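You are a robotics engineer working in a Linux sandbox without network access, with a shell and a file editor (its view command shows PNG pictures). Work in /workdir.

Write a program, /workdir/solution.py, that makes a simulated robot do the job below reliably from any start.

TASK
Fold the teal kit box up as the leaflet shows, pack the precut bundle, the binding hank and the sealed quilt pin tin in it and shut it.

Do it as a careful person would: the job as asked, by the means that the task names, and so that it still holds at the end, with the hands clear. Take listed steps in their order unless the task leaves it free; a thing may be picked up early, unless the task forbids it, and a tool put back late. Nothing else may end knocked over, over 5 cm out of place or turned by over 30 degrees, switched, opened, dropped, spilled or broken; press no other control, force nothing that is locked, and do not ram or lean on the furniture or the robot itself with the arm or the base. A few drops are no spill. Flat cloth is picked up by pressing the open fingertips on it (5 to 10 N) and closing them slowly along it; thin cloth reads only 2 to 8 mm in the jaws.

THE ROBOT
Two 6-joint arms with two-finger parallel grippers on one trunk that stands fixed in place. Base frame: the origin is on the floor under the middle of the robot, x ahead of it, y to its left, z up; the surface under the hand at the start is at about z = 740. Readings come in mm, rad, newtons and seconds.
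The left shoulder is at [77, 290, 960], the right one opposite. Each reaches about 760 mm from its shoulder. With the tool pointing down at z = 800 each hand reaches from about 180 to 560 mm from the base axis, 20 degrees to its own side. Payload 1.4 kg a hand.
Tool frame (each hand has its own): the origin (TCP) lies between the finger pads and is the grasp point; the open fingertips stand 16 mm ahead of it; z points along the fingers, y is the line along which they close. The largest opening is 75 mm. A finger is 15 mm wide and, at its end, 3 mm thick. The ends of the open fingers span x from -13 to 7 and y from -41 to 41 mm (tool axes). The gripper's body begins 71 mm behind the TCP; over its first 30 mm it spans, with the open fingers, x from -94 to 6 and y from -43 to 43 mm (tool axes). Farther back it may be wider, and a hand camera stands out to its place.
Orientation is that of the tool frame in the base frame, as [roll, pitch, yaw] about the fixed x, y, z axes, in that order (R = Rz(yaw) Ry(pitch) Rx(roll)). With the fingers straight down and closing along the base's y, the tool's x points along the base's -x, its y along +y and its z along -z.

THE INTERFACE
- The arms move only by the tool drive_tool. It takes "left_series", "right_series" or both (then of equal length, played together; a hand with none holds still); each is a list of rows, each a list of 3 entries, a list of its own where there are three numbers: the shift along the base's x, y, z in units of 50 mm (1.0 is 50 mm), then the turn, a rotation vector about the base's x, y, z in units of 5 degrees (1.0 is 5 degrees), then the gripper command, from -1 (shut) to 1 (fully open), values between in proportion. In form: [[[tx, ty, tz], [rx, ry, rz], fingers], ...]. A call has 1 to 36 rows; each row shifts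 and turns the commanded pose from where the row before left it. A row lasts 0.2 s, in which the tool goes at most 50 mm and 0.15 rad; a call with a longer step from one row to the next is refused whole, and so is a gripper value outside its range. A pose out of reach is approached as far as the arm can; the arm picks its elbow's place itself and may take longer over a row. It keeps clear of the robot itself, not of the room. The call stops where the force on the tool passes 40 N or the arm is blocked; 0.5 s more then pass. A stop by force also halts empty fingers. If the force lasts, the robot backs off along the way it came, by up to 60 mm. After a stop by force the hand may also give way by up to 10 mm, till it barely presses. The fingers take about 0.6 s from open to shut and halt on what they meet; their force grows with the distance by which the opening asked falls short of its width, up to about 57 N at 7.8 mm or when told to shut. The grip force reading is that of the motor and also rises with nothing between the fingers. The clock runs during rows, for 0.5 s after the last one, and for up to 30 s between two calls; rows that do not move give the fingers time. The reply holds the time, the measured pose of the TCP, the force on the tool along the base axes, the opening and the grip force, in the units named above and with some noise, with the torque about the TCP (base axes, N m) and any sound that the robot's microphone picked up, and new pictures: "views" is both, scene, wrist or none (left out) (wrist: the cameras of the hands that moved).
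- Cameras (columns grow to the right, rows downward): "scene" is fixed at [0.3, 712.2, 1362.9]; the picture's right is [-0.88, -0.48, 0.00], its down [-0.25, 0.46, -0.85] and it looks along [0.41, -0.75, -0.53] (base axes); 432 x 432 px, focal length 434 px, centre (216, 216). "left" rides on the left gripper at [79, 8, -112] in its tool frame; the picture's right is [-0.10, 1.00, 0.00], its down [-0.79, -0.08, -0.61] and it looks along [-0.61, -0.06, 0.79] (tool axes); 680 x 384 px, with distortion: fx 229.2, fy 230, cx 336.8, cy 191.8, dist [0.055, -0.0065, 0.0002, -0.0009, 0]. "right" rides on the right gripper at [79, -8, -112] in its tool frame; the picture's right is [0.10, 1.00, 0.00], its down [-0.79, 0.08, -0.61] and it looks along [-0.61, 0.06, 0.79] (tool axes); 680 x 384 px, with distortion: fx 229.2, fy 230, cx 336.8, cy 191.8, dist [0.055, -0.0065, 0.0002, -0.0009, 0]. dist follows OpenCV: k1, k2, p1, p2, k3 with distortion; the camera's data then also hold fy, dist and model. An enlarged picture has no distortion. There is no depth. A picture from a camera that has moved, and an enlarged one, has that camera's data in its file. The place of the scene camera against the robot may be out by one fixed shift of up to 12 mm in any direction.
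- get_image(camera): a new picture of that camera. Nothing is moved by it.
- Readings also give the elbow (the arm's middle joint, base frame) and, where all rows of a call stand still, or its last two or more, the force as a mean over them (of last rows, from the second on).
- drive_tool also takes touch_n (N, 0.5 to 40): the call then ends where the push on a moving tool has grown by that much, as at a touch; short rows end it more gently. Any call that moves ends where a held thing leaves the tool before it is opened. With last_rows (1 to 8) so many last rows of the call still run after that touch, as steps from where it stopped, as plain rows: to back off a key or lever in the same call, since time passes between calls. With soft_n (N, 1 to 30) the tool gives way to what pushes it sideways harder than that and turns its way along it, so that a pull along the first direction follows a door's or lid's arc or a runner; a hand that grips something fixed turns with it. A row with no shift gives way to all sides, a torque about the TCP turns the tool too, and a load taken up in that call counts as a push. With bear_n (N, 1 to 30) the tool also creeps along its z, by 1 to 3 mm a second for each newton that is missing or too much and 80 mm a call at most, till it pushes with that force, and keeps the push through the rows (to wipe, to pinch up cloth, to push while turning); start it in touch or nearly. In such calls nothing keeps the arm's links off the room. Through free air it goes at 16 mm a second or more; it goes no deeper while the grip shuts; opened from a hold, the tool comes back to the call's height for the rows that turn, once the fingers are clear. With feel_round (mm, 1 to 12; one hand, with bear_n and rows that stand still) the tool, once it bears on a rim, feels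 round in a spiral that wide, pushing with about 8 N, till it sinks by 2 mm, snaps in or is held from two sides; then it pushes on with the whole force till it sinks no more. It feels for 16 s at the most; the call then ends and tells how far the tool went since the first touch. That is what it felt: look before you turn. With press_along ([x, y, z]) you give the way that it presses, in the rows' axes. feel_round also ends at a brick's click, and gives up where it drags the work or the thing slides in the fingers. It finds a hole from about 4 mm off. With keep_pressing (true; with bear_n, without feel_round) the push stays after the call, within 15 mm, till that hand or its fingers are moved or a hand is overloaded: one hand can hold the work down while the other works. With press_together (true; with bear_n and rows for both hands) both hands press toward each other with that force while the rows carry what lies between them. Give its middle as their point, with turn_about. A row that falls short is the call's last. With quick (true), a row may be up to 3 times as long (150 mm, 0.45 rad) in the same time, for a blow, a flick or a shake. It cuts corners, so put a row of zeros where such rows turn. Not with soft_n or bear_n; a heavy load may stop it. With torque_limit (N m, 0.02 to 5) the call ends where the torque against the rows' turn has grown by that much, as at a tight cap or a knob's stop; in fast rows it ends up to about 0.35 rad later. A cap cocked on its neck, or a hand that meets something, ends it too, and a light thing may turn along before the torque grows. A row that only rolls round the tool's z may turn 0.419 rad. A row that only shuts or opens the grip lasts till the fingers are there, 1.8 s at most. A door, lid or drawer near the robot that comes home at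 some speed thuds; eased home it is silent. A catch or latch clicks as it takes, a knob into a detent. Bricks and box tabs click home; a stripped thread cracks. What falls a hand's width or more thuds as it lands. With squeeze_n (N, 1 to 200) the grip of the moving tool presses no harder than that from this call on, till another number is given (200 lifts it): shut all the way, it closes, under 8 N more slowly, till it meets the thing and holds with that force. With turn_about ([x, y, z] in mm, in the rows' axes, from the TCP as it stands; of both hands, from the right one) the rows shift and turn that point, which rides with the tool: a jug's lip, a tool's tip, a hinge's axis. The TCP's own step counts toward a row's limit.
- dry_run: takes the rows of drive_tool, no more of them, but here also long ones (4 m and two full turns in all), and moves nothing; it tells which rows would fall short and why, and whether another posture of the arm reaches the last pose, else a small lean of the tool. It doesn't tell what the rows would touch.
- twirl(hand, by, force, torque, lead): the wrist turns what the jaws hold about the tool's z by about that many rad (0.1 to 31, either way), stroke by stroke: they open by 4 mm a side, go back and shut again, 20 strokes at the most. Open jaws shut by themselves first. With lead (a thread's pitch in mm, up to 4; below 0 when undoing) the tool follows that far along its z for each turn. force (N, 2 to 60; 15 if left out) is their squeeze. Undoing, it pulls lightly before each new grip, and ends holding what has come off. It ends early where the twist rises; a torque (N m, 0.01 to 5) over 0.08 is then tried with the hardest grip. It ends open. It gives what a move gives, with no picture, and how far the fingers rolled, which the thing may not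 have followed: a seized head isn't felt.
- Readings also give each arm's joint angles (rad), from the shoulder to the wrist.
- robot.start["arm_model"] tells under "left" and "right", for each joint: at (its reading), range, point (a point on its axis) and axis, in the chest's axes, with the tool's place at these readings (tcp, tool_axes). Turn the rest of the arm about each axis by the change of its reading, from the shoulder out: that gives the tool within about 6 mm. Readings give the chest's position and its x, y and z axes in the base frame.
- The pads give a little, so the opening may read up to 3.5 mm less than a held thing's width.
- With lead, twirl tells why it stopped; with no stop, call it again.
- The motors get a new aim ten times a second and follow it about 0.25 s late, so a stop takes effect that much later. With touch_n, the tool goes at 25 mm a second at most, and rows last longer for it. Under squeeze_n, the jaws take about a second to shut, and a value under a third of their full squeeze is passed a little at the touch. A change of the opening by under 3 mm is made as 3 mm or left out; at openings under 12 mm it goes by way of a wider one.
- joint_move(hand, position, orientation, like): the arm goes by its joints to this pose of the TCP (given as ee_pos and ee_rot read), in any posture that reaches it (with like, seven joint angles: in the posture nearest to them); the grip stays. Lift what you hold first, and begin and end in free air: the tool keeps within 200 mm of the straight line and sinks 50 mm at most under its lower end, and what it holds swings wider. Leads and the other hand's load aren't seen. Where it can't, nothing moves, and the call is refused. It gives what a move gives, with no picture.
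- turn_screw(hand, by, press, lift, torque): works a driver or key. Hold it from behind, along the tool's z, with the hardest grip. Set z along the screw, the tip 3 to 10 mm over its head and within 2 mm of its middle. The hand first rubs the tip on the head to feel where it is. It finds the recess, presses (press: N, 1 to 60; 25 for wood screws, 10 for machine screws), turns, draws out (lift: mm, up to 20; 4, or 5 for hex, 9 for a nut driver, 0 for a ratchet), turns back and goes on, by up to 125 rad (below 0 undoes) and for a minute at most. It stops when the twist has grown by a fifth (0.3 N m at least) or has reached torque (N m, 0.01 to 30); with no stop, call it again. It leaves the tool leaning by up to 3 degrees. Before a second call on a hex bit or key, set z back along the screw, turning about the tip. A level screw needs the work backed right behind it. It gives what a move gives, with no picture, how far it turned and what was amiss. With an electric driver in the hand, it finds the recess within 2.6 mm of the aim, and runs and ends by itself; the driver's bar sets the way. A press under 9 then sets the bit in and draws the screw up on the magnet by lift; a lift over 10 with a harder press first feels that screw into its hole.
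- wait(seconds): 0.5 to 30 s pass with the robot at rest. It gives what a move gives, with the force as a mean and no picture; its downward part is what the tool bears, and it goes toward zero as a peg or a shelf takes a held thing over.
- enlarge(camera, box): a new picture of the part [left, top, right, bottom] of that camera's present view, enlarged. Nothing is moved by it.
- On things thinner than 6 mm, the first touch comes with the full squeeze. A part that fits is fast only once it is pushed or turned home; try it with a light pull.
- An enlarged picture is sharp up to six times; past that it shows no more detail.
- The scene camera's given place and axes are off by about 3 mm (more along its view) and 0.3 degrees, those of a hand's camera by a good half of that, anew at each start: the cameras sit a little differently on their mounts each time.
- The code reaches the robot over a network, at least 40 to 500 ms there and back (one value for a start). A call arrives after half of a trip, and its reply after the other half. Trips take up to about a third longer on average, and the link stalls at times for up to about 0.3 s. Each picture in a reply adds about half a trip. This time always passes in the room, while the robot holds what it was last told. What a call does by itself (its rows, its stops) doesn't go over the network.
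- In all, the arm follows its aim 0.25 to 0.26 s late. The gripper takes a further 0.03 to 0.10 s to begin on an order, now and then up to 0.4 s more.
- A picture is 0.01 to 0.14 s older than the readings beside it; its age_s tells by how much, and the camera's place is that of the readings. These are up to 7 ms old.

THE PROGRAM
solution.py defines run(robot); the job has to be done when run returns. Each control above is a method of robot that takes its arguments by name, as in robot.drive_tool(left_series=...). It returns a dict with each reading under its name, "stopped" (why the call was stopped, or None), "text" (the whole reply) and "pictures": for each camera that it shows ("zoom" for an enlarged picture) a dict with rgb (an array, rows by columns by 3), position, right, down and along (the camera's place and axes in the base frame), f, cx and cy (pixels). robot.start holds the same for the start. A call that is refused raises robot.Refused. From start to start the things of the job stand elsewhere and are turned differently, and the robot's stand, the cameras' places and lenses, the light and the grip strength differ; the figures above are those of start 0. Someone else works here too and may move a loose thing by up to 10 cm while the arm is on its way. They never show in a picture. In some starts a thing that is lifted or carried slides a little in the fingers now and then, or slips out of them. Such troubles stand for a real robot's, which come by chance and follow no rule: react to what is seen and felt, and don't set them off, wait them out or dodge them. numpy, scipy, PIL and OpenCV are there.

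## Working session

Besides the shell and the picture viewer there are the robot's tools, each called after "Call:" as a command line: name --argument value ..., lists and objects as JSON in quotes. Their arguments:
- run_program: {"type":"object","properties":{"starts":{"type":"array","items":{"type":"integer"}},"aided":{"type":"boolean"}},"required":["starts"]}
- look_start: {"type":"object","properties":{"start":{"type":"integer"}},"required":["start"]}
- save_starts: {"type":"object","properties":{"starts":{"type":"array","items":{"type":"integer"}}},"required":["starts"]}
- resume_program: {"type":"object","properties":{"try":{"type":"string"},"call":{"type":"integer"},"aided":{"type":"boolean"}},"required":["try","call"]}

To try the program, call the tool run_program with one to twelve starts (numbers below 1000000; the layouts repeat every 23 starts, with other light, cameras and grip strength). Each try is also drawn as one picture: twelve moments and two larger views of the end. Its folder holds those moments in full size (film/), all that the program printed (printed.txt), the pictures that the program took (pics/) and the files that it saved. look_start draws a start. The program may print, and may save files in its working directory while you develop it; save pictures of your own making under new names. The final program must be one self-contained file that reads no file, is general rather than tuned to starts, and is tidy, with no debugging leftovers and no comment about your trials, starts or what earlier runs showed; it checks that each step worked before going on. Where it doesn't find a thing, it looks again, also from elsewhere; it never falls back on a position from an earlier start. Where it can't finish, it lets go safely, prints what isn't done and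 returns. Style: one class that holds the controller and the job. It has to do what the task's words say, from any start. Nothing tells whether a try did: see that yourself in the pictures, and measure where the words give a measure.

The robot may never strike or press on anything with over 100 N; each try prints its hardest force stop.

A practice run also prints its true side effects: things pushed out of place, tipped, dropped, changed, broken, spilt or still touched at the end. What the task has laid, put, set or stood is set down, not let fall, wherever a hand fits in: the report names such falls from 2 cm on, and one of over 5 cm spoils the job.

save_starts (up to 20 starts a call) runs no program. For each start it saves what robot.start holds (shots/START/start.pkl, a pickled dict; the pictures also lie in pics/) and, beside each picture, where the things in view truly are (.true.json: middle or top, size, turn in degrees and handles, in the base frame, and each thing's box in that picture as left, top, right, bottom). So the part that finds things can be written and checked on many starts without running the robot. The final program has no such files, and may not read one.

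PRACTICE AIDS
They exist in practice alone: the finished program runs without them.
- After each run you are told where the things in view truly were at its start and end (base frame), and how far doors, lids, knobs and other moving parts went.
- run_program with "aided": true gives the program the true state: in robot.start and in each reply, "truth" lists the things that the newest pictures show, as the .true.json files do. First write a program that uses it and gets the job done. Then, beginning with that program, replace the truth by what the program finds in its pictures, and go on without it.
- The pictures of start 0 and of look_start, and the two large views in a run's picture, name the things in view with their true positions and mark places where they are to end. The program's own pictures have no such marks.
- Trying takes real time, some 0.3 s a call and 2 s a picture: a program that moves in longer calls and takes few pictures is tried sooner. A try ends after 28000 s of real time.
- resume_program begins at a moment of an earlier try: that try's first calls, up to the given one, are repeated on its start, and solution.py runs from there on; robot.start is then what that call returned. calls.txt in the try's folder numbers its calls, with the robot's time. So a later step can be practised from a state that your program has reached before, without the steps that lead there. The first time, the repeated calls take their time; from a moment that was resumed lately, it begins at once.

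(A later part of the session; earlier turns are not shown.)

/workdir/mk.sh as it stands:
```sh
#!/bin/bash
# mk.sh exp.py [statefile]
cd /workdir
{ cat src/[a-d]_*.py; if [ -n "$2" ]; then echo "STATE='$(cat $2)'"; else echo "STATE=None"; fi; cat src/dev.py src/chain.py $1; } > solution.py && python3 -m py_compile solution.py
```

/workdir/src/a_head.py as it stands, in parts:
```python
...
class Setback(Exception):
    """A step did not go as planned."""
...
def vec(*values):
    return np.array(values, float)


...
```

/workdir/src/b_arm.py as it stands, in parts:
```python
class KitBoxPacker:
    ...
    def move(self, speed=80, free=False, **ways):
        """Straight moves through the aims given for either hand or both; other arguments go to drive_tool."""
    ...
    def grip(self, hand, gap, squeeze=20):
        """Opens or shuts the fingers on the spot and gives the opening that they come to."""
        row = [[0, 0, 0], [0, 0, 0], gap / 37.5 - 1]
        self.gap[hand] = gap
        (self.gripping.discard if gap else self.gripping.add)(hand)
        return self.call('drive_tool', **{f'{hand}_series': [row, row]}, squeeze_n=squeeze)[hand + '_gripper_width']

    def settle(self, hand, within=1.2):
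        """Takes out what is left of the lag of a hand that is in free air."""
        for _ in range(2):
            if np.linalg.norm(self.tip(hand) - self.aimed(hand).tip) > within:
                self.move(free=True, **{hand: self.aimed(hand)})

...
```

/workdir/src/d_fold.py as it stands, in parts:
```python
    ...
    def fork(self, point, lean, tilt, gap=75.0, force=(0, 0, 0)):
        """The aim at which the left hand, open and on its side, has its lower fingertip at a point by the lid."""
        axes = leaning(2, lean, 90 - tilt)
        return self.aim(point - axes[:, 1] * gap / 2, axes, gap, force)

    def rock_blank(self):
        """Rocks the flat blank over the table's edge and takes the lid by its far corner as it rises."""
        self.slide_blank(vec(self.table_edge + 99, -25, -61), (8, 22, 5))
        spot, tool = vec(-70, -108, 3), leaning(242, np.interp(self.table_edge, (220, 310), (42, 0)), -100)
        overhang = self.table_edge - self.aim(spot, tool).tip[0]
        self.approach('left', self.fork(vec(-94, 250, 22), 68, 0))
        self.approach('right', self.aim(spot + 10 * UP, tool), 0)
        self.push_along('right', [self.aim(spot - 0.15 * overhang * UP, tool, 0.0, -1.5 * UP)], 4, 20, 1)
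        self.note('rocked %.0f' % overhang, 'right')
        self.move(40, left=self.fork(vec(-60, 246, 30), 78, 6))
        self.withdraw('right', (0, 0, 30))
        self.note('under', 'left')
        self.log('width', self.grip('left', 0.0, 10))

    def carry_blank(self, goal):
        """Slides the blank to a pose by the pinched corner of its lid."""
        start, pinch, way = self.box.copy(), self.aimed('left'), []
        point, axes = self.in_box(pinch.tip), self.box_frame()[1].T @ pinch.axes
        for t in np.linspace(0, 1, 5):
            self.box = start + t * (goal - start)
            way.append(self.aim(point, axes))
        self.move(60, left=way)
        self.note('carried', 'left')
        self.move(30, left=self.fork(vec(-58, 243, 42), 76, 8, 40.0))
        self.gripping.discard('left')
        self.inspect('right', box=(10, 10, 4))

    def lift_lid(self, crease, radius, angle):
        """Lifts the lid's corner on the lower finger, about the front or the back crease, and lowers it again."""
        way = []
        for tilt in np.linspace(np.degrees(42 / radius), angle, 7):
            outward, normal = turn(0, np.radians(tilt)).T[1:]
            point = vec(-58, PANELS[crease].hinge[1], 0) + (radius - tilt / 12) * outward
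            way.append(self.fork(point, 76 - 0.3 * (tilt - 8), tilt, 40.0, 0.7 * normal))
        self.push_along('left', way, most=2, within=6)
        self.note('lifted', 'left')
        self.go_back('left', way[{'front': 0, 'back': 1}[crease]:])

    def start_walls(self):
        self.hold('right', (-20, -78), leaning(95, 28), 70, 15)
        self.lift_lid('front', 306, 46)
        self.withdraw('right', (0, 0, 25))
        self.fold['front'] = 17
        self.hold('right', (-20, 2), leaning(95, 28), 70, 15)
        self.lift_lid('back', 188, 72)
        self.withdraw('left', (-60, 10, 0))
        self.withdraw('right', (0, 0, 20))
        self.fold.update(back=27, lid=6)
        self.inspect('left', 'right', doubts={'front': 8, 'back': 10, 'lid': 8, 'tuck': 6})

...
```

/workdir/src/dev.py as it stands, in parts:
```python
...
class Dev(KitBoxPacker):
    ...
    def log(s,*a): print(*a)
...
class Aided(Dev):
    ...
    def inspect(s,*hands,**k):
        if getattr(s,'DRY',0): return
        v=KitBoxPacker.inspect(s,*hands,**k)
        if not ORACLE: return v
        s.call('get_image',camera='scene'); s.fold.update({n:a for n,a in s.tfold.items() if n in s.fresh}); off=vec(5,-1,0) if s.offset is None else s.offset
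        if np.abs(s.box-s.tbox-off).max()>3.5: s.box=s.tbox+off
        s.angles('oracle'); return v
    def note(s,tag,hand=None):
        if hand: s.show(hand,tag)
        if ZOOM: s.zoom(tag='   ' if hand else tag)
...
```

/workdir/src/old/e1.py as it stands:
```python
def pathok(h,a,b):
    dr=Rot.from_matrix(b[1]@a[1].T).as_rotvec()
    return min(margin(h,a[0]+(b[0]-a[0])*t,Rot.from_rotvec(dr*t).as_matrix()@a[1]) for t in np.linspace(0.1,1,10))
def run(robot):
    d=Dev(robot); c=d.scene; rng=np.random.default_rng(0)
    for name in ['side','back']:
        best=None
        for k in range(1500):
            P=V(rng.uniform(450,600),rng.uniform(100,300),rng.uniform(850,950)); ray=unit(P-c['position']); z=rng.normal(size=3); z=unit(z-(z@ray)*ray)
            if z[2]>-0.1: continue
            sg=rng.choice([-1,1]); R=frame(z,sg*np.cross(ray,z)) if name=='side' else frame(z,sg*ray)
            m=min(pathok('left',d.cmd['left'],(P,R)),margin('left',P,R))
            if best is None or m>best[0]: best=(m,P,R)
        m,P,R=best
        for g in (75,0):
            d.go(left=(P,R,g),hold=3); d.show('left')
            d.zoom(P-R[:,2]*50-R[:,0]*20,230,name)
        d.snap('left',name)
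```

Call:
resume_program --try "076_start7" --call 54 --aided true

```text
start 7: the program ran to its end; ended at 252 s after 69 calls; force stops 0; side effects: none; picture: runs/078_start7/film.png
truly, at the start (base frame, mm): teal kit box middle [374.0, -50.0, 741.0], turned -73.0 degrees; precut bundle middle [403.0, -444.0, 749.0], turned 0.0 degrees; teal kit box inside top [378.0, -49.0, 743.0], turned -73.0 degrees; binding hank middle [399.0, 366.0, 748.0], turned -159.0 degrees; sealed quilt pin tin middle [470.0, -321.0, 748.0], turned 67.0 degrees; teal kit box right front ear middle [326.0, -191.0, 741.0], turned to -0.0 degrees (shut 90.0, open 0.0); teal kit box right inner wall middle [429.0, -234.0, 741.0], turned to 0.0 degrees (shut 90.0, open 0.0); teal kit box right wall top middle [420.0, -203.0, 741.0], turned to 0.0 degrees (shut 90.0, open 0.0); teal kit box right outer wall middle [411.0, -172.0, 741.0], turned to -0.0 degrees (shut 90.0, open 0.0); teal kit box left front ear middle [257.0, 41.0, 741.0], turned to -0.0 degrees (shut 90.0, open 0.0); teal kit box left outer wall middle [338.0, 72.0, 741.0], turned to -0.0 degrees (shut 90.0, open 0.0); teal kit box left wall top middle [328.0, 103.0, 741.0], turned to 0.0 degrees (shut 90.0, open 0.0); teal kit box left inner wall middle [319.0, 134.0, 741.0], turned to 0.0 degrees (shut 90.0, open 0.0); teal kit box front wall middle [290.0, -75.0, 741.0], turned to 0.0 degrees (shut 90.0, open 0.0); teal kit box right back ear middle [492.0, -141.0, 741.0], turned to 0.0 degrees (shut 90.0, open 0.0); teal kit box left back ear middle [423.0, 91.0, 741.0], turned to 0.0 degrees (shut 90.0, open 0.0)
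truly, at the end (base frame, mm): teal kit box middle [376.0, 8.0, 741.0], turned -51.0 degrees; precut bundle middle [403.0, -444.0, 749.0], turned 0.0 degrees; teal kit box inside top [379.0, 10.0, 743.0], turned -51.0 degrees; binding hank middle [399.0, 366.0, 748.0], turned -159.0 degrees; sealed quilt pin tin middle [470.0, -321.0, 748.0], turned 67.0 degrees; teal kit box front wall middle [308.0, -47.0, 748.0], turned to 12.6 degrees (shut 90.0, open 0.0); teal kit box left front ear middle [233.0, 48.0, 748.0], turned to 0.1 degrees (shut 90.0, open 0.0); teal kit box left outer wall middle [296.0, 107.0, 742.0], turned to 0.8 degrees (shut 90.0, open 0.0); teal kit box left wall top middle [276.0, 132.0, 742.0], turned to 0.2 degrees (shut 90.0, open 0.0); teal kit box back wall middle [443.0, 61.0, 755.0], turned to 26.6 degrees (shut 90.0, open 0.0); teal kit box left back ear middle [366.0, 154.0, 754.0], turned to 0.4 degrees (shut 90.0, open 0.0); teal kit box left inner wall middle [256.0, 157.0, 743.0], turned to 0.0 degrees (shut 90.0, open 0.0); teal kit box right front ear middle [384.0, -141.0, 748.0], turned to 1.0 degrees (shut 90.0, open 0.0); teal kit box right outer wall middle [456.0, -92.0, 742.0], turned to 0.7 degrees (shut 90.0, open 0.0); teal kit box left lid wing middle [436.0, 194.0, 794.0], turned to 0.1 degrees (shut 90.0, open 0.0); teal kit box right back ear middle [517.0, -35.0, 754.0], turned to 0.0 degrees (shut 90.0, open 0.0)
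truly, parts that move: teal kit box right front ear turns from 90 (shut) to 0 (open) degrees: -0 at the start, -0 to 5.8 on the way, 1 at the end; teal kit box right inner wall turns from 90 (shut) to 0 (open) degrees: 0 at the start, 0 to 0 on the way, 0 at the end; teal kit box right wall top turns from 90 (shut) to 0 (open) degrees: 0 at the start, 0 to 1.2 on the way, 1.2 at the end; teal kit box right outer wall turns from 90 (shut) to 0 (open) degrees: -0 at the start, -0 to 2.3 on the way, 0.7 at the end; teal kit box left front ear turns from 90 (shut) to 0 (open) degrees: -0 at the start, -0 to 0.2 on the way, 0.1 at the end; teal kit box left outer wall turns from 90 (shut) to 0 (open) degrees: -0 at the start, -0.4 to 1.9 on the way, 0.8 at the end; teal kit box left wall top turns from 90 (shut) to 0 (open) degrees: 0 at the start, 0 to 0.2 on the way, 0.2 at the end; teal kit box left inner wall turns from 90 (shut) to 0 (open) degrees: 0 at the start, 0 to 0.1 on the way, 0 at the end
===== rock
  seen 439 0.97 [1.1 1.1 0.2]
look [342.2 -18.8 -56.2] [ 5.2 -0.8 -0.2] 
  seen 455 0.95 [1.1 1.1 0.2]
look [335.6 -27.3 -62.5] [ 4.6 -0.3  0.5] 
resync left [-11.6  13.4   3.4  25.7  14.4 -13.3]
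       left [-11.6  13.4   3.4  25.7  14.4 -13.3]
rocked 24 r p=[ -69.7 -109.4   -0.1] err=[3.5 0.1 0.5] F=[ 0.  0. -3.] w=0.0
    [326. -27. -64.] 15 front=-2 lo=1
under l p=[-51.3 241.1  67.1] err=[ 0.8 -1.2  0.6] F=[0. 0. 0.] w=74.9
    [330. -28. -63.] 5 front=-0
width 4.0
MARK rock 86 t=177
===== carry
carried l p=[-56.  234.5  61.2] err=[-3.9 -7.9 -5.3] F=[0. 0. 0.] w=3.6
    [373.   3. -50.] 12 tuck=-3 lo=-0 rfe=6?
  seen 23 0.35 [2.4 2.  0.4]
look [429.1 -47.  -31.4] [ 55.1 -55.   19.6] 
oracle [374.   8. -51.] 6 tuck=-1 rfe=1 rt=1
MARK carry 92 t=186
===== walls
lifted l p=[-50.6 137.6 230.6] err=[-1.2 -0.4 -2.1] F=[-0.  -0.7  0.7] w=40.0
    [364.  -2. -51.] 41 front=40 back=10 lid=7 lo=2 ro=2
lifted l p=[-53.6  96.1 179.6] err=[-2.7 -2.4 -2.7] F=[ 0.  -1.2  0.4] w=40.0
    [376.   7. -51.]  front=13 back=71 lid=10 tuck=0 lo=1 ro=1
  seen 350 0.93 [1.4 1.4 0.2 1.2 0.8 1.2 1.4]
look [381.7   6.  -51.5] [ 5.7 -2.  -0.5] front=12/13 back=25/27 lid=2/-0 tuck=-2/0
oracle [376.   8. -51.]  back=27 lid=-0
MARK walls 122 t=243
===== back
  >> ["right hand out of reach, approached as far as the arm can: row 36 (row 36: the arm would meet the robot's body; short by 8.0 mm and 0.017 rad)"]
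Traceback (most recent call last):
  File "solution.py", line 1331, in chain
    print('=====',n); S[n](); d.mark(n); done.append(f'{n}@{d.calls}')
                      ~~~~^^
  File "solution.py", line 962, in finish_back_wall
    self.hold('right', (-80, -27), leaning(92, 54, 89), force=9.5)
    ~~~~~~~~~^^^^^^^^^^^^^^^^^^^^^^^^^^^^^^^^^^^^^^^^^^^^^^^^^^^^^
  File "solution.py", line 827, in hold
    self.travel(hand, self.aim(vec(*point, 22), axes, gap))
    ~~~~~~~~~~~^^^^^^^^^^^^^^^^^^^^^^^^^^^^^^^^^^^^^^^^^^^^
  File "solution.py", line 485, in travel
    self.play({hand: [(q, aim.gap, np.zeros(3)) for q in [*path, path[-1], path[-1]]]}, free=True)
    ~~~~~~~~~^^^^^^^^^^^^^^^^^^^^^^^^^^^^^^^^^^^^^^^^^^^^^^^^^^^^^^^^^^^^^^^^^^^^^^^^^^^^^^^^^^^^^
  File "solution.py", line 299, in play
    raise (Slip if 'left the tool' in reason else Setback)(f'a move was cut short ({reason})')
<run_path>.Setback: a move was cut short (out of reach)

FAILED in back Setback('a move was cut short (out of reach)')
rock@86 carry@92 walls@122
```

```bash
cd /workdir && python3 - <<'EOF'
p='src/d_fold.py'; s=open(p).read()
s=s.replace("""        self.note('under', 'left')
        self.log('width', self.grip('left', 0.0, 10))
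""","""        self.note('under', 'left')
""")
a=s.index('    def carry_blank('); b=s.index('    def lift_lid(')
s=s[:a]+'''    def carry_blank(self, goal):
        """Slides the blank to a pose by the pinched corner of its lid."""
        for _ in range(3):
            start, way = self.box.copy(), []
            self.move(40, left=self.fork(vec(-60, 243, 42), 78, 4))
            self.log('width', self.grip('left', 0.0, 30))
            for t in np.linspace(0, 1, 5):
                self.box = start + t * (goal - start)
                way.append(self.fork(vec(-60, 243, 42), 78, 4)._replace(gap=0.0))
            self.move(60, left=way)
            self.settle('left')
            self.note('carried', 'left')
            self.move(30, left=self.fork(vec(-58, 244, 42), 76, 8, 40.0))
            self.gripping.discard('left')
            self.inspect('right', box=(10, 10, 4))
            if (np.abs(self.box - goal) < (12, 15, 5)).all():
                return
        raise Setback('the blank does not follow the hand')

'''+s[b:]
s=s.replace("self.lift_lid('front', 306, 46)","self.lift_lid('front', 306, 54)").replace("self.fold['front'] = 17","self.fold['front'] = 17").replace("self.fold.update(back=27, lid=6)","self.fold.update(back=28, lid=0)").replace("self.lift_lid('back', 188, 72)","self.lift_lid('back', 188, 74)")
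open(p,'w').write(s)
EOF
cat src/e1.py; ./mk.sh src/e1.py
```

```text
def run(robot):
    global LOUD; LOUD=False
    chain(Aided(robot),'cal')
```

Call:
run_program --starts '[2,6,7,10,0,12,16,21]' --aided true

```text
start 2: the program ran to its end; ended at 281 s after 123 calls; force stops 1, the hardest at 40 N; side effects: kit box front is still touched; kit box flap is still touched; picture: runs/079_start2/film.png
truly, at the start (base frame, mm): teal kit box middle [470.0, -6.0, 741.0], turned 171.0 degrees; precut bundle middle [428.0, -388.0, 749.0], turned -169.0 degrees; teal kit box inside top [470.0, -10.0, 743.0], turned 171.0 degrees; binding hank middle [381.0, 271.0, 748.0], turned 124.0 degrees; sealed quilt pin tin middle [564.0, -302.0, 748.0], turned -106.0 degrees; teal kit box right lid wing middle [336.0, -163.0, 741.0], turned to 0.0 degrees (shut 90.0, open 0.0); teal kit box right front ear middle [364.0, 98.0, 741.0], turned to -0.0 degrees (shut 90.0, open 0.0); teal kit box right wall top middle [312.0, 19.0, 741.0], turned to 0.0 degrees (shut 90.0, open 0.0); teal kit box right outer wall middle [344.0, 14.0, 741.0], turned to -0.0 degrees (shut 90.0, open 0.0); teal kit box right inner wall middle [281.0, 24.0, 741.0], turned to 0.0 degrees (shut 90.0, open 0.0); teal kit box lid middle [443.0, -179.0, 741.0], turned to -0.0 degrees (shut 90.0, open 0.0); teal kit box tuck flap middle [430.0, -260.0, 741.0], turned to -0.0 degrees (shut 90.0, open 0.0); teal kit box right back ear middle [337.0, -73.0, 741.0], turned to 0.0 degrees (shut 90.0, open 0.0); teal kit box back wall middle [456.0, -94.0, 741.0], turned to -0.0 degrees (shut 90.0, open 0.0); teal kit box front wall middle [484.0, 80.0, 741.0], turned to 0.0 degrees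 (shut 90.0, open 0.0); teal kit box left lid wing middle [550.0, -197.0, 741.0], turned to 0.0 degrees (shut 90.0, open 0.0)
truly, at the end (base frame, mm): teal kit box middle [326.0, -28.0, 773.0], turned -61.0 degrees; teal kit box inside top [330.0, -27.0, 775.0], turned -61.0 degrees; binding hank middle [381.0, 271.0, 748.0], turned 124.0 degrees; sealed quilt pin tin middle [566.0, -303.0, 748.0], turned -109.0 degrees; teal kit box left front ear middle [193.0, 37.0, 780.0], turned to 0.1 degrees (shut 90.0, open 0.0); teal kit box tuck flap middle [552.0, 89.0, 811.0], turned to -4.9 degrees (shut 90.0, open 0.0); teal kit box front wall middle [249.0, -68.0, 760.0], turned to 3.1 degrees (shut 90.0, open 0.0); teal kit box left lid wing middle [429.0, 145.0, 818.0], turned to 0.1 degrees (shut 90.0, open 0.0); teal kit box left outer wall middle [266.0, 82.0, 793.0], turned to -0.1 degrees (shut 90.0, open 0.0); teal kit box lid middle [479.0, 51.0, 801.0], turned to -1.1 degrees (shut 90.0, open 0.0); teal kit box left wall top middle [250.0, 110.0, 799.0], turned to 0.3 degrees (shut 90.0, open 0.0); teal kit box left inner wall middle [235.0, 137.0, 804.0], turned to 0.1 degrees (shut 90.0, open 0.0); teal kit box left back ear middle [345.0, 116.0, 807.0], turned to 0.4 degrees (shut 90.0, open 0.0); teal kit box back wall middle [404.0, 12.0, 787.0], turned to 0.4 degrees (shut 90.0, open 0.0); teal kit box right front ear middle [308.0, -173.0, 744.0], turned to 8.6 degrees (shut 90.0, open 0.0); teal kit box right lid wing middle [532.0, -42.0, 783.0], turned to 0.1 degrees (shut 90.0, open 0.0)
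truly, parts that move: teal kit box right lid wing turns from 90 (shut) to 0 (open) degrees: 0 at the start, 0 to 0.1 on the way, 0.1 at the end; teal kit box right front ear turns from 90 (shut) to 0 (open) degrees: -0 at the start, -0 to 8.6 on the way, 8.6 at the end; teal kit box right wall top turns from 90 (shut) to 0 (open) degrees: 0 at the start, 0 to 0 on the way, 0 at the end; teal kit box right outer wall turns from 90 (shut) to 0 (open) degrees: -0 at the start, -0 to 0.1 on the way, 0 at the end; teal kit box right inner wall turns from 90 (shut) to 0 (open) degrees: 0 at the start, 0 to 0 on the way, 0 at the end; teal kit box lid turns from 90 (shut) to 0 (open) degrees: -0 at the start, -1.1 to 0.7 on the way, -1.1 at the end; teal kit box tuck flap turns from 90 (shut) to 0 (open) degrees: -0 at the start, -4.9 to -0 on the way, -4.9 at the end; teal kit box right back ear turns from 90 (shut) to 0 (open) degrees: 0 at the start, 0 to 0.1 on the way, 0.1 at the end
FAILED in carry Setback('the left hand does not reach [534. -29. 819.]')
cal@55 rock@121

start 6: the program ran to its end; ended at 237 s after 114 calls; force stops 0; side effects: kit box front is still touched; kit box flap is still touched; picture: runs/079_start6/film.png
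truly, at the start (base frame, mm): teal kit box middle [556.0, -23.0, 741.0], turned 128.0 degrees; precut bundle middle [513.0, -376.0, 749.0], turned 61.0 degrees; teal kit box inside top [553.0, -26.0, 743.0], turned 128.0 degrees; binding hank middle [514.0, 280.0, 748.0], turned -102.0 degrees; sealed quilt pin tin middle [407.0, -305.0, 748.0], turned -92.0 degrees; teal kit box right inner wall middle [438.0, 128.0, 741.0], turned to 0.0 degrees (shut 90.0, open 0.0); teal kit box right back ear middle [413.0, 19.0, 741.0], turned to 0.0 degrees (shut 90.0, open 0.0); teal kit box right wall top middle [458.0, 103.0, 741.0], turned to 0.0 degrees (shut 90.0, open 0.0); teal kit box right lid wing middle [351.0, -45.0, 741.0], turned to 0.0 degrees (shut 90.0, open 0.0); teal kit box right outer wall middle [478.0, 77.0, 741.0], turned to -0.0 degrees (shut 90.0, open 0.0); teal kit box tuck flap middle [353.0, -181.0, 741.0], turned to -0.0 degrees (shut 90.0, open 0.0); teal kit box lid middle [418.0, -130.0, 741.0], turned to -0.0 degrees (shut 90.0, open 0.0); teal kit box right front ear middle [550.0, 125.0, 741.0], turned to -0.0 degrees (shut 90.0, open 0.0); teal kit box back wall middle [486.0, -77.0, 741.0], turned to -0.0 degrees (shut 90.0, open 0.0); teal kit box left lid wing middle [483.0, -217.0, 741.0], turned to 0.0 degrees (shut 90.0, open 0.0); teal kit box front wall middle [625.0, 31.0, 741.0], turned to 0.0 degrees (shut 90.0, open 0.0)
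truly, at the end (base frame, mm): teal kit box middle [428.0, -29.0, 770.0], turned -58.0 degrees; precut bundle middle [513.0, -376.0, 749.0], turned 61.0 degrees; teal kit box inside top [431.0, -27.0, 772.0], turned -58.0 degrees; binding hank middle [514.0, 280.0, 748.0], turned -102.0 degrees; sealed quilt pin tin middle [408.0, -307.0, 748.0], turned -94.0 degrees; teal kit box left front ear middle [290.0, 27.0, 781.0], turned to 0.1 degrees (shut 90.0, open 0.0); teal kit box tuck flap middle [646.0, 103.0, 800.0], turned to -4.1 degrees (shut 90.0, open 0.0); teal kit box left lid wing middle [520.0, 151.0, 811.0], turned to 0.1 degrees (shut 90.0, open 0.0); teal kit box front wall middle [353.0, -74.0, 760.0], turned to 2.5 degrees (shut 90.0, open 0.0); teal kit box lid middle [576.0, 60.0, 792.0], turned to -0.8 degrees (shut 90.0, open 0.0); teal kit box left outer wall middle [361.0, 77.0, 792.0], turned to 0.6 degrees (shut 90.0, open 0.0); teal kit box left wall top middle [344.0, 104.0, 798.0], turned to 0.1 degrees (shut 90.0, open 0.0); teal kit box left inner wall middle [327.0, 130.0, 804.0], turned to 0.0 degrees (shut 90.0, open 0.0); teal kit box left back ear middle [438.0, 116.0, 802.0], turned to 0.4 degrees (shut 90.0, open 0.0); teal kit box back wall middle [503.0, 16.0, 782.0], turned to 0.4 degrees (shut 90.0, open 0.0); teal kit box right lid wing middle [634.0, -29.0, 774.0], turned to 0.1 degrees (shut 90.0, open 0.0)
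truly, parts that move: teal kit box right inner wall turns from 90 (shut) to 0 (open) degrees: 0 at the start, 0 to 0 on the way, 0 at the end; teal kit box right back ear turns from 90 (shut) to 0 (open) degrees: 0 at the start, 0 to 0.1 on the way, 0.1 at the end; teal kit box right wall top turns from 90 (shut) to 0 (open) degrees: 0 at the start, 0 to 0 on the way, 0 at the end; teal kit box right lid wing turns from 90 (shut) to 0 (open) degrees: 0 at the start, 0 to 0.1 on the way, 0.1 at the end; teal kit box right outer wall turns from 90 (shut) to 0 (open) degrees: -0 at the start, -0 to -0 on the way, 0 at the end; teal kit box tuck flap turns from 90 (shut) to 0 (open) degrees: -0 at the start, -4.1 to -0 on the way, -4.1 at the end; teal kit box lid turns from 90 (shut) to 0 (open) degrees: -0 at the start, -0.8 to 0.3 on the way, -0.8 at the end; teal kit box right front ear turns from 90 (shut) to 0 (open) degrees: -0 at the start, -0 to -0 on the way, 0 at the end
FAILED in carry Setback('the left hand does not reach [613.  19. 819.]')
cal@55 rock@112

start 7: the program ran to its end; ended at 390 s after 203 calls; force stops 0; side effects: none; picture: runs/079_start7/film.png
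truly, at the start (base frame, mm): teal kit box middle [374.0, -50.0, 741.0], turned -73.0 degrees; precut bundle middle [403.0, -444.0, 749.0], turned 0.0 degrees; teal kit box inside top [378.0, -49.0, 743.0], turned -73.0 degrees; binding hank middle [399.0, 366.0, 748.0], turned -159.0 degrees; sealed quilt pin tin middle [470.0, -321.0, 748.0], turned 67.0 degrees; teal kit box right front ear middle [326.0, -191.0, 741.0], turned to -0.0 degrees (shut 90.0, open 0.0); teal kit box right inner wall middle [429.0, -234.0, 741.0], turned to 0.0 degrees (shut 90.0, open 0.0); teal kit box right wall top middle [420.0, -203.0, 741.0], turned to 0.0 degrees (shut 90.0, open 0.0); teal kit box right outer wall middle [411.0, -172.0, 741.0], turned to -0.0 degrees (shut 90.0, open 0.0); teal kit box left front ear middle [257.0, 41.0, 741.0], turned to -0.0 degrees (shut 90.0, open 0.0); teal kit box left outer wall middle [338.0, 72.0, 741.0], turned to -0.0 degrees (shut 90.0, open 0.0); teal kit box left wall top middle [328.0, 103.0, 741.0], turned to 0.0 degrees (shut 90.0, open 0.0); teal kit box left inner wall middle [319.0, 134.0, 741.0], turned to 0.0 degrees (shut 90.0, open 0.0); teal kit box front wall middle [290.0, -75.0, 741.0], turned to 0.0 degrees (shut 90.0, open 0.0); teal kit box right back ear middle [492.0, -141.0, 741.0], turned to 0.0 degrees (shut 90.0, open 0.0); teal kit box left back ear middle [423.0, 91.0, 741.0], turned to 0.0 degrees (shut 90.0, open 0.0)
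truly, at the end (base frame, mm): teal kit box middle [436.0, -36.0, 741.0], turned -47.0 degrees; precut bundle middle [403.0, -444.0, 749.0], turned 0.0 degrees; teal kit box inside top [439.0, -33.0, 743.0], turned -47.0 degrees; binding hank middle [399.0, 366.0, 748.0], turned -159.0 degrees; sealed quilt pin tin middle [470.0, -321.0, 748.0], turned 67.0 degrees; teal kit box front wall middle [375.0, -93.0, 757.0], turned to 32.4 degrees (shut 90.0, open 0.0); teal kit box left front ear middle [293.0, -4.0, 756.0], turned to 0.2 degrees (shut 90.0, open 0.0); teal kit box left outer wall middle [349.0, 57.0, 742.0], turned to 0.1 degrees (shut 90.0, open 0.0); teal kit box right front ear middle [458.0, -181.0, 757.0], turned to 0.9 degrees (shut 90.0, open 0.0); teal kit box left wall top middle [327.0, 81.0, 742.0], turned to 0.0 degrees (shut 90.0, open 0.0); teal kit box back wall middle [478.0, 3.0, 771.0], turned to 92.2 degrees (shut 90.0, open 0.0); teal kit box lid middle [481.0, 6.0, 857.0], turned to -7.2 degrees (shut 90.0, open 0.0); teal kit box left lid wing middle [407.0, 85.0, 858.0], turned to 1.3 degrees (shut 90.0, open 0.0); teal kit box left inner wall middle [305.0, 104.0, 742.0], turned to -0.0 degrees (shut 90.0, open 0.0); teal kit box left back ear middle [408.0, 98.0, 770.0], turned to -31.2 degrees (shut 90.0, open 0.0); teal kit box right outer wall middle [523.0, -129.0, 742.0], turned to 0.0 degrees (shut 90.0, open 0.0)
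truly, parts that move: teal kit box right front ear turns from 90 (shut) to 0 (open) degrees: -0 at the start, -0 to 9 on the way, 0.9 at the end; teal kit box right inner wall turns from 90 (shut) to 0 (open) degrees: 0 at the start, 0 to 1.3 on the way, 1 at the end; teal kit box right wall top turns from 90 (shut) to 0 (open) degrees: 0 at the start, 0 to 1.2 on the way, 0.9 at the end; teal kit box right outer wall turns from 90 (shut) to 0 (open) degrees: -0 at the start, -0 to 3.6 on the way, 0 at the end; teal kit box left front ear turns from 90 (shut) to 0 (open) degrees: -0 at the start, -1.9 to 0.2 on the way, 0.2 at the end; teal kit box left outer wall turns from 90 (shut) to 0 (open) degrees: -0 at the start, -1.3 to 1.6 on the way, 0.1 at the end; teal kit box left wall top turns from 90 (shut) to 0 (open) degrees: 0 at the start, 0 to 0.2 on the way, 0 at the end; teal kit box left inner wall turns from 90 (shut) to 0 (open) degrees: 0 at the start, 0 to 0 on the way, -0 at the end
FAILED in turned Setback('a move was cut short (out of reach)')
cal@54 rock@83 carry@102 walls@133 back@168 front@201

start 10: the program ran to its end; ended at 493 s after 280 calls; force stops 1, the hardest at 40 N; side effects: kit box front is still touched; picture: runs/079_start10/film.png
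truly, at the start (base frame, mm): teal kit box middle [395.0, -17.0, 741.0], turned -10.0 degrees; precut bundle middle [414.0, -349.0, 749.0], turned -56.0 degrees; teal kit box inside top [396.0, -13.0, 743.0], turned -10.0 degrees; binding hank middle [334.0, 365.0, 748.0], turned 35.0 degrees; sealed quilt pin tin middle [596.0, -189.0, 748.0], turned 88.0 degrees; teal kit box left back ear middle [292.0, 90.0, 741.0], turned to 0.0 degrees (shut 90.0, open 0.0); teal kit box left lid wing middle [320.0, 175.0, 741.0], turned to 0.0 degrees (shut 90.0, open 0.0); teal kit box back wall middle [411.0, 70.0, 741.0], turned to -0.0 degrees (shut 90.0, open 0.0); teal kit box left outer wall middle [270.0, 6.0, 741.0], turned to -0.0 degrees (shut 90.0, open 0.0); teal kit box lid middle [426.0, 155.0, 741.0], turned to -0.0 degrees (shut 90.0, open 0.0); teal kit box left wall top middle [238.0, 12.0, 741.0], turned to -0.0 degrees (shut 90.0, open 0.0); teal kit box left inner wall middle [207.0, 18.0, 741.0], turned to -0.0 degrees (shut 90.0, open 0.0); folded t-shirt middle [380.0, -545.0, 771.0], turned -89.0 degrees; teal kit box tuck flap middle [441.0, 236.0, 741.0], turned to -0.0 degrees (shut 90.0, open 0.0); folded t-shirt middle [383.0, -541.0, 750.0], turned -91.0 degrees; teal kit box left front ear middle [261.0, -80.0, 741.0], turned to -0.0 degrees (shut 90.0, open 0.0)
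truly, at the end (base frame, mm): teal kit box middle [449.0, 32.0, 743.0], turned -88.0 degrees; precut bundle middle [414.0, -349.0, 749.0], turned -56.0 degrees; teal kit box inside top [453.0, 32.0, 744.0], turned -88.0 degrees; binding hank middle [334.0, 365.0, 748.0], turned 35.0 degrees; sealed quilt pin tin middle [621.0, -204.0, 748.0], turned 81.0 degrees; teal kit box front wall middle [379.0, 29.0, 768.0], turned to 68.7 degrees (shut 90.0, open 0.0); teal kit box left front ear middle [370.0, 149.0, 765.0], turned to -12.4 degrees (shut 90.0, open 0.0); teal kit box left outer wall middle [444.0, 159.0, 743.0], turned to 0.7 degrees (shut 90.0, open 0.0); teal kit box back wall middle [516.0, 34.0, 772.0], turned to 73.4 degrees (shut 90.0, open 0.0); teal kit box right front ear middle [379.0, -91.0, 765.0], turned to -12.3 degrees (shut 90.0, open 0.0); teal kit box left wall top middle [443.0, 192.0, 743.0], turned to 0.1 degrees (shut 90.0, open 0.0); teal kit box right lid wing middle [550.0, -73.0, 854.0], turned to 0.0 degrees (shut 90.0, open 0.0); teal kit box right outer wall middle [454.0, -96.0, 743.0], turned to 0.7 degrees (shut 90.0, open 0.0); teal kit box left back ear middle [524.0, 152.0, 767.0], turned to -30.8 degrees (shut 90.0, open 0.0); teal kit box left inner wall middle [442.0, 223.0, 744.0], turned to 0.0 degrees (shut 90.0, open 0.0); teal kit box lid middle [545.0, 35.0, 853.0], turned to -7.2 degrees (shut 90.0, open 0.0)
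truly, parts that move: teal kit box left back ear turns from 90 (shut) to 0 (open) degrees: 0 at the start, -77.2 to 4.4 on the way, -30.8 at the end; teal kit box left lid wing turns from 90 (shut) to 0 (open) degrees: 0 at the start, -1.5 to 6.2 on the way, -1.3 at the end; teal kit box back wall turns from 90 (shut) to 0 (open) degrees: -0 at the start, -1 to 160.8 on the way, 73.4 at the end; teal kit box left outer wall turns from 90 (shut) to 0 (open) degrees: -0 at the start, -1.6 to 1.6 on the way, 0.7 at the end; teal kit box lid turns from 90 (shut) to 0 (open) degrees: -0 at the start, -22.1 to 11.4 on the way, -7.2 at the end; teal kit box left wall top turns from 90 (shut) to 0 (open) degrees: -0 at the start, -0 to 0.2 on the way, 0.1 at the end; teal kit box left inner wall turns from 90 (shut) to 0 (open) degrees: -0 at the start, -0 to -0 on the way, 0 at the end; teal kit box tuck flap turns from 90 (shut) to 0 (open) degrees: -0 at the start, -7.4 to -0 on the way, 0 at the end
FAILED in rside Setback('the right hand does not reach [571. -87. 795.]')
cal@56 rock@105 carry@125 walls@156 back@192 front@225 turned@237 rears@280

start 0: the program ran to its end; ended at 936 s after 488 calls; force stops 0; side effects: kit box front is still touched; picture: runs/079_start0/film.png
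truly, at the start (base frame, mm): teal kit box middle [469.0, -41.0, 741.0], turned -78.0 degrees; precut bundle middle [696.0, -241.0, 749.0], turned 114.0 degrees; teal kit box inside top [473.0, -40.0, 743.0], turned -78.0 degrees; binding hank middle [536.0, 334.0, 748.0], turned -50.0 degrees; sealed quilt pin tin middle [349.0, -256.0, 748.0], turned 41.0 degrees; teal kit box right front ear middle [409.0, -178.0, 741.0], turned to -0.0 degrees (shut 90.0, open 0.0); teal kit box left front ear middle [358.0, 59.0, 741.0], turned to -0.0 degrees (shut 90.0, open 0.0); teal kit box front wall middle [383.0, -59.0, 741.0], turned to 0.0 degrees (shut 90.0, open 0.0); teal kit box left inner wall middle [428.0, 146.0, 741.0], turned to 0.0 degrees (shut 90.0, open 0.0); teal kit box left wall top middle [435.0, 115.0, 741.0], turned to 0.0 degrees (shut 90.0, open 0.0); teal kit box left outer wall middle [442.0, 84.0, 741.0], turned to -0.0 degrees (shut 90.0, open 0.0); teal kit box right outer wall middle [495.0, -166.0, 741.0], turned to -0.0 degrees (shut 90.0, open 0.0); teal kit box right wall top middle [502.0, -197.0, 741.0], turned to 0.0 degrees (shut 90.0, open 0.0); teal kit box right inner wall middle [509.0, -228.0, 741.0], turned to 0.0 degrees (shut 90.0, open 0.0); teal kit box left back ear middle [528.0, 96.0, 741.0], turned to 0.0 degrees (shut 90.0, open 0.0); teal kit box right back ear middle [579.0, -141.0, 741.0], turned to 0.0 degrees (shut 90.0, open 0.0)
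truly, at the end (base frame, mm): teal kit box middle [431.0, 42.0, 742.0], turned -77.0 degrees; precut bundle middle [696.0, -241.0, 749.0], turned 114.0 degrees; teal kit box inside top [435.0, 43.0, 743.0], turned -77.0 degrees; binding hank middle [536.0, 334.0, 748.0], turned -50.0 degrees; sealed quilt pin tin middle [349.0, -256.0, 748.0], turned 41.0 degrees; teal kit box front wall middle [373.0, 28.0, 770.0], turned to 87.7 degrees (shut 90.0, open 0.0); teal kit box left front ear middle [377.0, 127.0, 770.0], turned to 89.5 degrees (shut 90.0, open 0.0); teal kit box right lid wing middle [507.0, -42.0, 861.0], turned to 56.7 degrees (shut 90.0, open 0.0); teal kit box left inner wall middle [411.0, 131.0, 771.0], turned to 89.9 degrees (shut 90.0, open 0.0); teal kit box left wall top middle [410.0, 135.0, 800.0], turned to 89.4 degrees (shut 90.0, open 0.0); teal kit box left outer wall middle [409.0, 138.0, 771.0], turned to 89.5 degrees (shut 90.0, open 0.0); teal kit box left back ear middle [443.0, 142.0, 771.0], turned to 89.5 degrees (shut 90.0, open 0.0); teal kit box back wall middle [490.0, 55.0, 771.0], turned to 87.8 degrees (shut 90.0, open 0.0); teal kit box left lid wing middle [463.0, 136.0, 862.0], turned to 95.9 degrees (shut 90.0, open 0.0); teal kit box right inner wall middle [470.0, -128.0, 775.0], turned to 2.6 degrees (shut 90.0, open 0.0); teal kit box right back ear middle [511.0, -63.0, 770.0], turned to 12.3 degrees (shut 90.0, open 0.0)
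truly, parts that move: teal kit box right front ear turns from 90 (shut) to 0 (open) degrees: -0 at the start, -42.5 to 1.3 on the way, -19.7 at the end; teal kit box left front ear turns from 90 (shut) to 0 (open) degrees: -0 at the start, -47.4 to 169.1 on the way, 89.5 at the end; teal kit box front wall turns from 90 (shut) to 0 (open) degrees: 0 at the start, -2.3 to 151.8 on the way, 87.7 at the end; teal kit box left inner wall turns from 90 (shut) to 0 (open) degrees: 0 at the start, 0 to 110.1 on the way, 89.9 at the end; teal kit box left wall top turns from 90 (shut) to 0 (open) degrees: 0 at the start, 0 to 99.1 on the way, 89.4 at the end; teal kit box left outer wall turns from 90 (shut) to 0 (open) degrees: -0 at the start, -1.2 to 90.6 on the way, 89.5 at the end; teal kit box right outer wall turns from 90 (shut) to 0 (open) degrees: -0 at the start, -0.1 to 13.2 on the way, 2.5 at the end; teal kit box right wall top turns from 90 (shut) to 0 (open) degrees: 0 at the start, 0 to 95.5 on the way, 54.6 at the end
FAILED in rwing Setback('the right hand does not reach [ 545. -105.  865.]')
cal@54 rock@85 carry@105 walls@136 back@173 front@205 turned@217 rears@264 rside@311 swap@328 lears@376 lside@432 lwing@465 swap2@478

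start 12: the program ran to its end; ended at 384 s after 219 calls; force stops 0; side effects: none; picture: runs/079_start12/film.png
truly, at the start (base frame, mm): teal kit box middle [442.0, -181.0, 741.0], turned -71.0 degrees; precut bundle middle [381.0, -439.0, 749.0], turned 145.0 degrees; teal kit box inside top [446.0, -180.0, 743.0], turned -71.0 degrees; binding hank middle [444.0, 306.0, 748.0], turned -136.0 degrees; sealed quilt pin tin middle [665.0, -326.0, 748.0], turned -13.0 degrees; teal kit box left inner wall middle [378.0, -1.0, 741.0], turned to 0.0 degrees (shut 90.0, open 0.0); teal kit box left wall top middle [389.0, -31.0, 741.0], turned to 0.0 degrees (shut 90.0, open 0.0); teal kit box left front ear middle [320.0, -96.0, 741.0], turned to -0.0 degrees (shut 90.0, open 0.0); teal kit box left outer wall middle [400.0, -61.0, 741.0], turned to -0.0 degrees (shut 90.0, open 0.0); teal kit box front wall middle [359.0, -211.0, 741.0], turned to 0.0 degrees (shut 90.0, open 0.0); teal kit box right front ear middle [401.0, -324.0, 741.0], turned to -0.0 degrees (shut 90.0, open 0.0); teal kit box left back ear middle [483.0, -38.0, 741.0], turned to 0.0 degrees (shut 90.0, open 0.0); teal kit box right outer wall middle [484.0, -302.0, 741.0], turned to -0.0 degrees (shut 90.0, open 0.0); teal kit box right wall top middle [495.0, -332.0, 741.0], turned to 0.0 degrees (shut 90.0, open 0.0); teal kit box left lid wing middle [572.0, -21.0, 741.0], turned to 0.0 degrees (shut 90.0, open 0.0); teal kit box right inner wall middle [506.0, -362.0, 741.0], turned to 0.0 degrees (shut 90.0, open 0.0)
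truly, at the end (base frame, mm): teal kit box middle [442.0, -42.0, 741.0], turned -51.0 degrees; precut bundle middle [381.0, -439.0, 749.0], turned 145.0 degrees; teal kit box inside top [445.0, -40.0, 743.0], turned -51.0 degrees; binding hank middle [444.0, 306.0, 748.0], turned -136.0 degrees; sealed quilt pin tin middle [665.0, -326.0, 748.0], turned -13.0 degrees; teal kit box front wall middle [378.0, -94.0, 759.0], turned to 37.9 degrees (shut 90.0, open 0.0); teal kit box left front ear middle [302.0, 0.0, 759.0], turned to 0.0 degrees (shut 90.0, open 0.0); teal kit box left outer wall middle [361.0, 57.0, 742.0], turned to 0.1 degrees (shut 90.0, open 0.0); teal kit box left wall top middle [340.0, 82.0, 742.0], turned to 0.1 degrees (shut 90.0, open 0.0); teal kit box right front ear middle [456.0, -187.0, 759.0], turned to 1.1 degrees (shut 90.0, open 0.0); teal kit box back wall middle [487.0, -5.0, 771.0], turned to 90.5 degrees (shut 90.0, open 0.0); teal kit box lid middle [492.0, -1.0, 857.0], turned to -7.4 degrees (shut 90.0, open 0.0); teal kit box left lid wing middle [424.0, 83.0, 858.0], turned to -1.2 degrees (shut 90.0, open 0.0); teal kit box left inner wall middle [320.0, 106.0, 742.0], turned to 0.0 degrees (shut 90.0, open 0.0); teal kit box left back ear middle [422.0, 94.0, 769.0], turned to -29.4 degrees (shut 90.0, open 0.0); teal kit box right outer wall middle [523.0, -141.0, 742.0], turned to 0.0 degrees (shut 90.0, open 0.0)
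truly, parts that move: teal kit box left inner wall turns from 90 (shut) to 0 (open) degrees: 0 at the start, 0 to 0 on the way, 0 at the end; teal kit box left wall top turns from 90 (shut) to 0 (open) degrees: 0 at the start, 0 to 0.2 on the way, 0.1 at the end; teal kit box left front ear turns from 90 (shut) to 0 (open) degrees: -0 at the start, -0 to 0.1 on the way, 0 at the end; teal kit box left outer wall turns from 90 (shut) to 0 (open) degrees: -0 at the start, -0.9 to 1.9 on the way, 0.1 at the end; teal kit box front wall turns from 90 (shut) to 0 (open) degrees: 0 at the start, -3.4 to 97.7 on the way, 37.9 at the end; teal kit box right front ear turns from 90 (shut) to 0 (open) degrees: -0 at the start, -0 to 8.5 on the way, 1.1 at the end; teal kit box left back ear turns from 90 (shut) to 0 (open) degrees: 0 at the start, -76.2 to 4.7 on the way, -29.4 at the end; teal kit box right outer wall turns from 90 (shut) to 0 (open) degrees: -0 at the start, -0 to 3.2 on the way, 0 at the end
FAILED in turned Setback('a move was cut short (out of reach)')
cal@54 rock@94 carry@114 walls@146 back@181 front@217

start 16: the program ran to its end; ended at 371 s after 199 calls; force stops 0; side effects: none; picture: runs/079_start16/film.png
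truly, at the start (base frame, mm): teal kit box middle [426.0, -43.0, 741.0], turned -122.0 degrees; precut bundle middle [462.0, -337.0, 749.0], turned -164.0 degrees; teal kit box inside top [429.0, -45.0, 743.0], turned -122.0 degrees; binding hank middle [414.0, 366.0, 748.0], turned 138.0 degrees; sealed quilt pin tin middle [647.0, -335.0, 748.0], turned -80.0 degrees; teal kit box right inner wall middle [325.0, -206.0, 741.0], turned to 0.0 degrees (shut 90.0, open 0.0); teal kit box left front ear middle [416.0, 106.0, 741.0], turned to -0.0 degrees (shut 90.0, open 0.0); teal kit box right back ear middle [436.0, -191.0, 741.0], turned to 0.0 degrees (shut 90.0, open 0.0); teal kit box right wall top middle [342.0, -179.0, 741.0], turned to 0.0 degrees (shut 90.0, open 0.0); teal kit box front wall middle [351.0, 3.0, 741.0], turned to 0.0 degrees (shut 90.0, open 0.0); teal kit box right outer wall middle [359.0, -151.0, 741.0], turned to -0.0 degrees (shut 90.0, open 0.0); teal kit box right lid wing middle [518.0, -228.0, 741.0], turned to 0.0 degrees (shut 90.0, open 0.0); teal kit box left outer wall middle [493.0, 65.0, 741.0], turned to -0.0 degrees (shut 90.0, open 0.0); teal kit box left wall top middle [510.0, 93.0, 741.0], turned to 0.0 degrees (shut 90.0, open 0.0); teal kit box right front ear middle [288.0, -100.0, 741.0], turned to -0.0 degrees (shut 90.0, open 0.0); teal kit box left inner wall middle [527.0, 120.0, 741.0], turned to 0.0 degrees (shut 90.0, open 0.0)
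truly, at the end (base frame, mm): teal kit box middle [435.0, -23.0, 741.0], turned -49.0 degrees; precut bundle middle [462.0, -337.0, 749.0], turned -164.0 degrees; teal kit box inside top [438.0, -21.0, 743.0], turned -49.0 degrees; binding hank middle [414.0, 366.0, 748.0], turned 138.0 degrees; sealed quilt pin tin middle [647.0, -335.0, 748.0], turned -80.0 degrees; teal kit box front wall middle [373.0, -78.0, 758.0], turned to 34.2 degrees (shut 90.0, open 0.0); teal kit box left front ear middle [294.0, 14.0, 757.0], turned to 0.0 degrees (shut 90.0, open 0.0); teal kit box left outer wall middle [351.0, 72.0, 742.0], turned to 0.1 degrees (shut 90.0, open 0.0); teal kit box right front ear middle [454.0, -168.0, 757.0], turned to 1.1 degrees (shut 90.0, open 0.0); teal kit box back wall middle [481.0, 16.0, 771.0], turned to 87.6 degrees (shut 90.0, open 0.0); teal kit box lid middle [489.0, 24.0, 856.0], turned to -7.2 degrees (shut 90.0, open 0.0); teal kit box left wall top middle [330.0, 97.0, 742.0], turned to -0.1 degrees (shut 90.0, open 0.0); teal kit box left lid wing middle [418.0, 105.0, 857.0], turned to -1.3 degrees (shut 90.0, open 0.0); teal kit box left back ear middle [413.0, 113.0, 769.0], turned to -30.2 degrees (shut 90.0, open 0.0); teal kit box left inner wall middle [309.0, 121.0, 742.0], turned to -0.0 degrees (shut 90.0, open 0.0); teal kit box right outer wall middle [520.0, -119.0, 742.0], turned to 0.0 degrees (shut 90.0, open 0.0)
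truly, parts that move: teal kit box right inner wall turns from 90 (shut) to 0 (open) degrees: 0 at the start, 0 to 1.9 on the way, 1 at the end; teal kit box left front ear turns from 90 (shut) to 0 (open) degrees: -0 at the start, -0.1 to 0.1 on the way, 0 at the end; teal kit box right back ear turns from 90 (shut) to 0 (open) degrees: 0 at the start, -36.9 to 0 on the way, -36.9 at the end; teal kit box right wall top turns from 90 (shut) to 0 (open) degrees: 0 at the start, 0 to 2 on the way, 0.9 at the end; teal kit box front wall turns from 90 (shut) to 0 (open) degrees: 0 at the start, -3 to 98.1 on the way, 34.2 at the end; teal kit box right outer wall turns from 90 (shut) to 0 (open) degrees: -0 at the start, -0.2 to 2.9 on the way, 0 at the end; teal kit box right lid wing turns from 90 (shut) to 0 (open) degrees: 0 at the start, 0 to 0 on the way, 0 at the end; teal kit box left outer wall turns from 90 (shut) to 0 (open) degrees: -0 at the start, -1.7 to 2.2 on the way, 0.1 at the end
FAILED in turned Setback('a move was cut short (out of reach)')
cal@53 rock@80 carry@101 walls@132 back@165 front@197

start 21: the program ran to its end; ended at 222 s after 116 calls; force stops 0; side effects: kit box flap is still touched; picture: runs/079_start21/film.png
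truly, at the start (base frame, mm): teal kit box middle [434.0, -104.0, 741.0], turned -74.0 degrees; precut bundle middle [433.0, -404.0, 749.0], turned -16.0 degrees; teal kit box inside top [438.0, -103.0, 743.0], turned -74.0 degrees; binding hank middle [558.0, 278.0, 748.0], turned 111.0 degrees; sealed quilt pin tin middle [650.0, -379.0, 748.0], turned 25.0 degrees; teal kit box left front ear middle [317.0, -12.0, 741.0], turned to -0.0 degrees (shut 90.0, open 0.0); teal kit box left wall top middle [390.0, 50.0, 741.0], turned to 0.0 degrees (shut 90.0, open 0.0); teal kit box left inner wall middle [381.0, 80.0, 741.0], turned to 0.0 degrees (shut 90.0, open 0.0); teal kit box left outer wall middle [399.0, 18.0, 741.0], turned to -0.0 degrees (shut 90.0, open 0.0); teal kit box front wall middle [350.0, -128.0, 741.0], turned to 0.0 degrees (shut 90.0, open 0.0); teal kit box right front ear middle [384.0, -244.0, 741.0], turned to -0.0 degrees (shut 90.0, open 0.0); teal kit box left back ear middle [484.0, 36.0, 741.0], turned to 0.0 degrees (shut 90.0, open 0.0); teal kit box right outer wall middle [470.0, -227.0, 741.0], turned to -0.0 degrees (shut 90.0, open 0.0); teal kit box right wall top middle [479.0, -258.0, 741.0], turned to 0.0 degrees (shut 90.0, open 0.0); teal kit box right inner wall middle [487.0, -288.0, 741.0], turned to 0.0 degrees (shut 90.0, open 0.0); teal kit box back wall middle [519.0, -80.0, 741.0], turned to -0.0 degrees (shut 90.0, open 0.0)
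truly, at the end (base frame, mm): teal kit box middle [434.0, -41.0, 747.0], turned -39.0 degrees; precut bundle middle [433.0, -404.0, 749.0], turned -16.0 degrees; teal kit box inside top [436.0, -38.0, 749.0], turned -39.0 degrees; binding hank middle [558.0, 278.0, 748.0], turned 111.0 degrees; sealed quilt pin tin middle [650.0, -379.0, 748.0], turned 25.0 degrees; teal kit box tuck flap middle [593.0, 158.0, 782.0], turned to 0.6 degrees (shut 90.0, open 0.0); teal kit box left lid wing middle [458.0, 163.0, 768.0], turned to 0.0 degrees (shut 90.0, open 0.0); teal kit box back wall middle [489.0, 28.0, 755.0], turned to 2.9 degrees (shut 90.0, open 0.0); teal kit box lid middle [542.0, 94.0, 768.0], turned to 2.9 degrees (shut 90.0, open 0.0); teal kit box front wall middle [379.0, -110.0, 743.0], turned to 1.6 degrees (shut 90.0, open 0.0); teal kit box left outer wall middle [334.0, 39.0, 747.0], turned to -1.0 degrees (shut 90.0, open 0.0); teal kit box right outer wall middle [534.0, -121.0, 748.0], turned to 0.1 degrees (shut 90.0, open 0.0); teal kit box left back ear middle [393.0, 102.0, 755.0], turned to 0.3 degrees (shut 90.0, open 0.0); teal kit box right back ear middle [582.0, -49.0, 755.0], turned to 0.0 degrees (shut 90.0, open 0.0); teal kit box left front ear middle [285.0, -33.0, 743.0], turned to 0.8 degrees (shut 90.0, open 0.0); teal kit box left wall top middle [309.0, 59.0, 746.0], turned to -0.2 degrees (shut 90.0, open 0.0)
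truly, parts that move: teal kit box left front ear turns from 90 (shut) to 0 (open) degrees: -0 at the start, -0.1 to 0.8 on the way, 0.8 at the end; teal kit box left wall top turns from 90 (shut) to 0 (open) degrees: 0 at the start, -0.2 to 0.1 on the way, -0.2 at the end; teal kit box left inner wall turns from 90 (shut) to 0 (open) degrees: 0 at the start, 0 to 0 on the way, -0 at the end; teal kit box left outer wall turns from 90 (shut) to 0 (open) degrees: -0 at the start, -1.6 to 1.2 on the way, -1 at the end; teal kit box front wall turns from 90 (shut) to 0 (open) degrees: 0 at the start, -2.2 to 4 on the way, 1.6 at the end; teal kit box right front ear turns from 90 (shut) to 0 (open) degrees: -0 at the start, -0 to 8.8 on the way, 1.3 at the end; teal kit box left back ear turns from 90 (shut) to 0 (open) degrees: 0 at the start, 0 to 0.4 on the way, 0.3 at the end; teal kit box right outer wall turns from 90 (shut) to 0 (open) degrees: -0 at the start, -0 to 2.4 on the way, 0.1 at the end
FAILED in carry Setback('the blank does not follow the hand')
cal@54 rock@88
```

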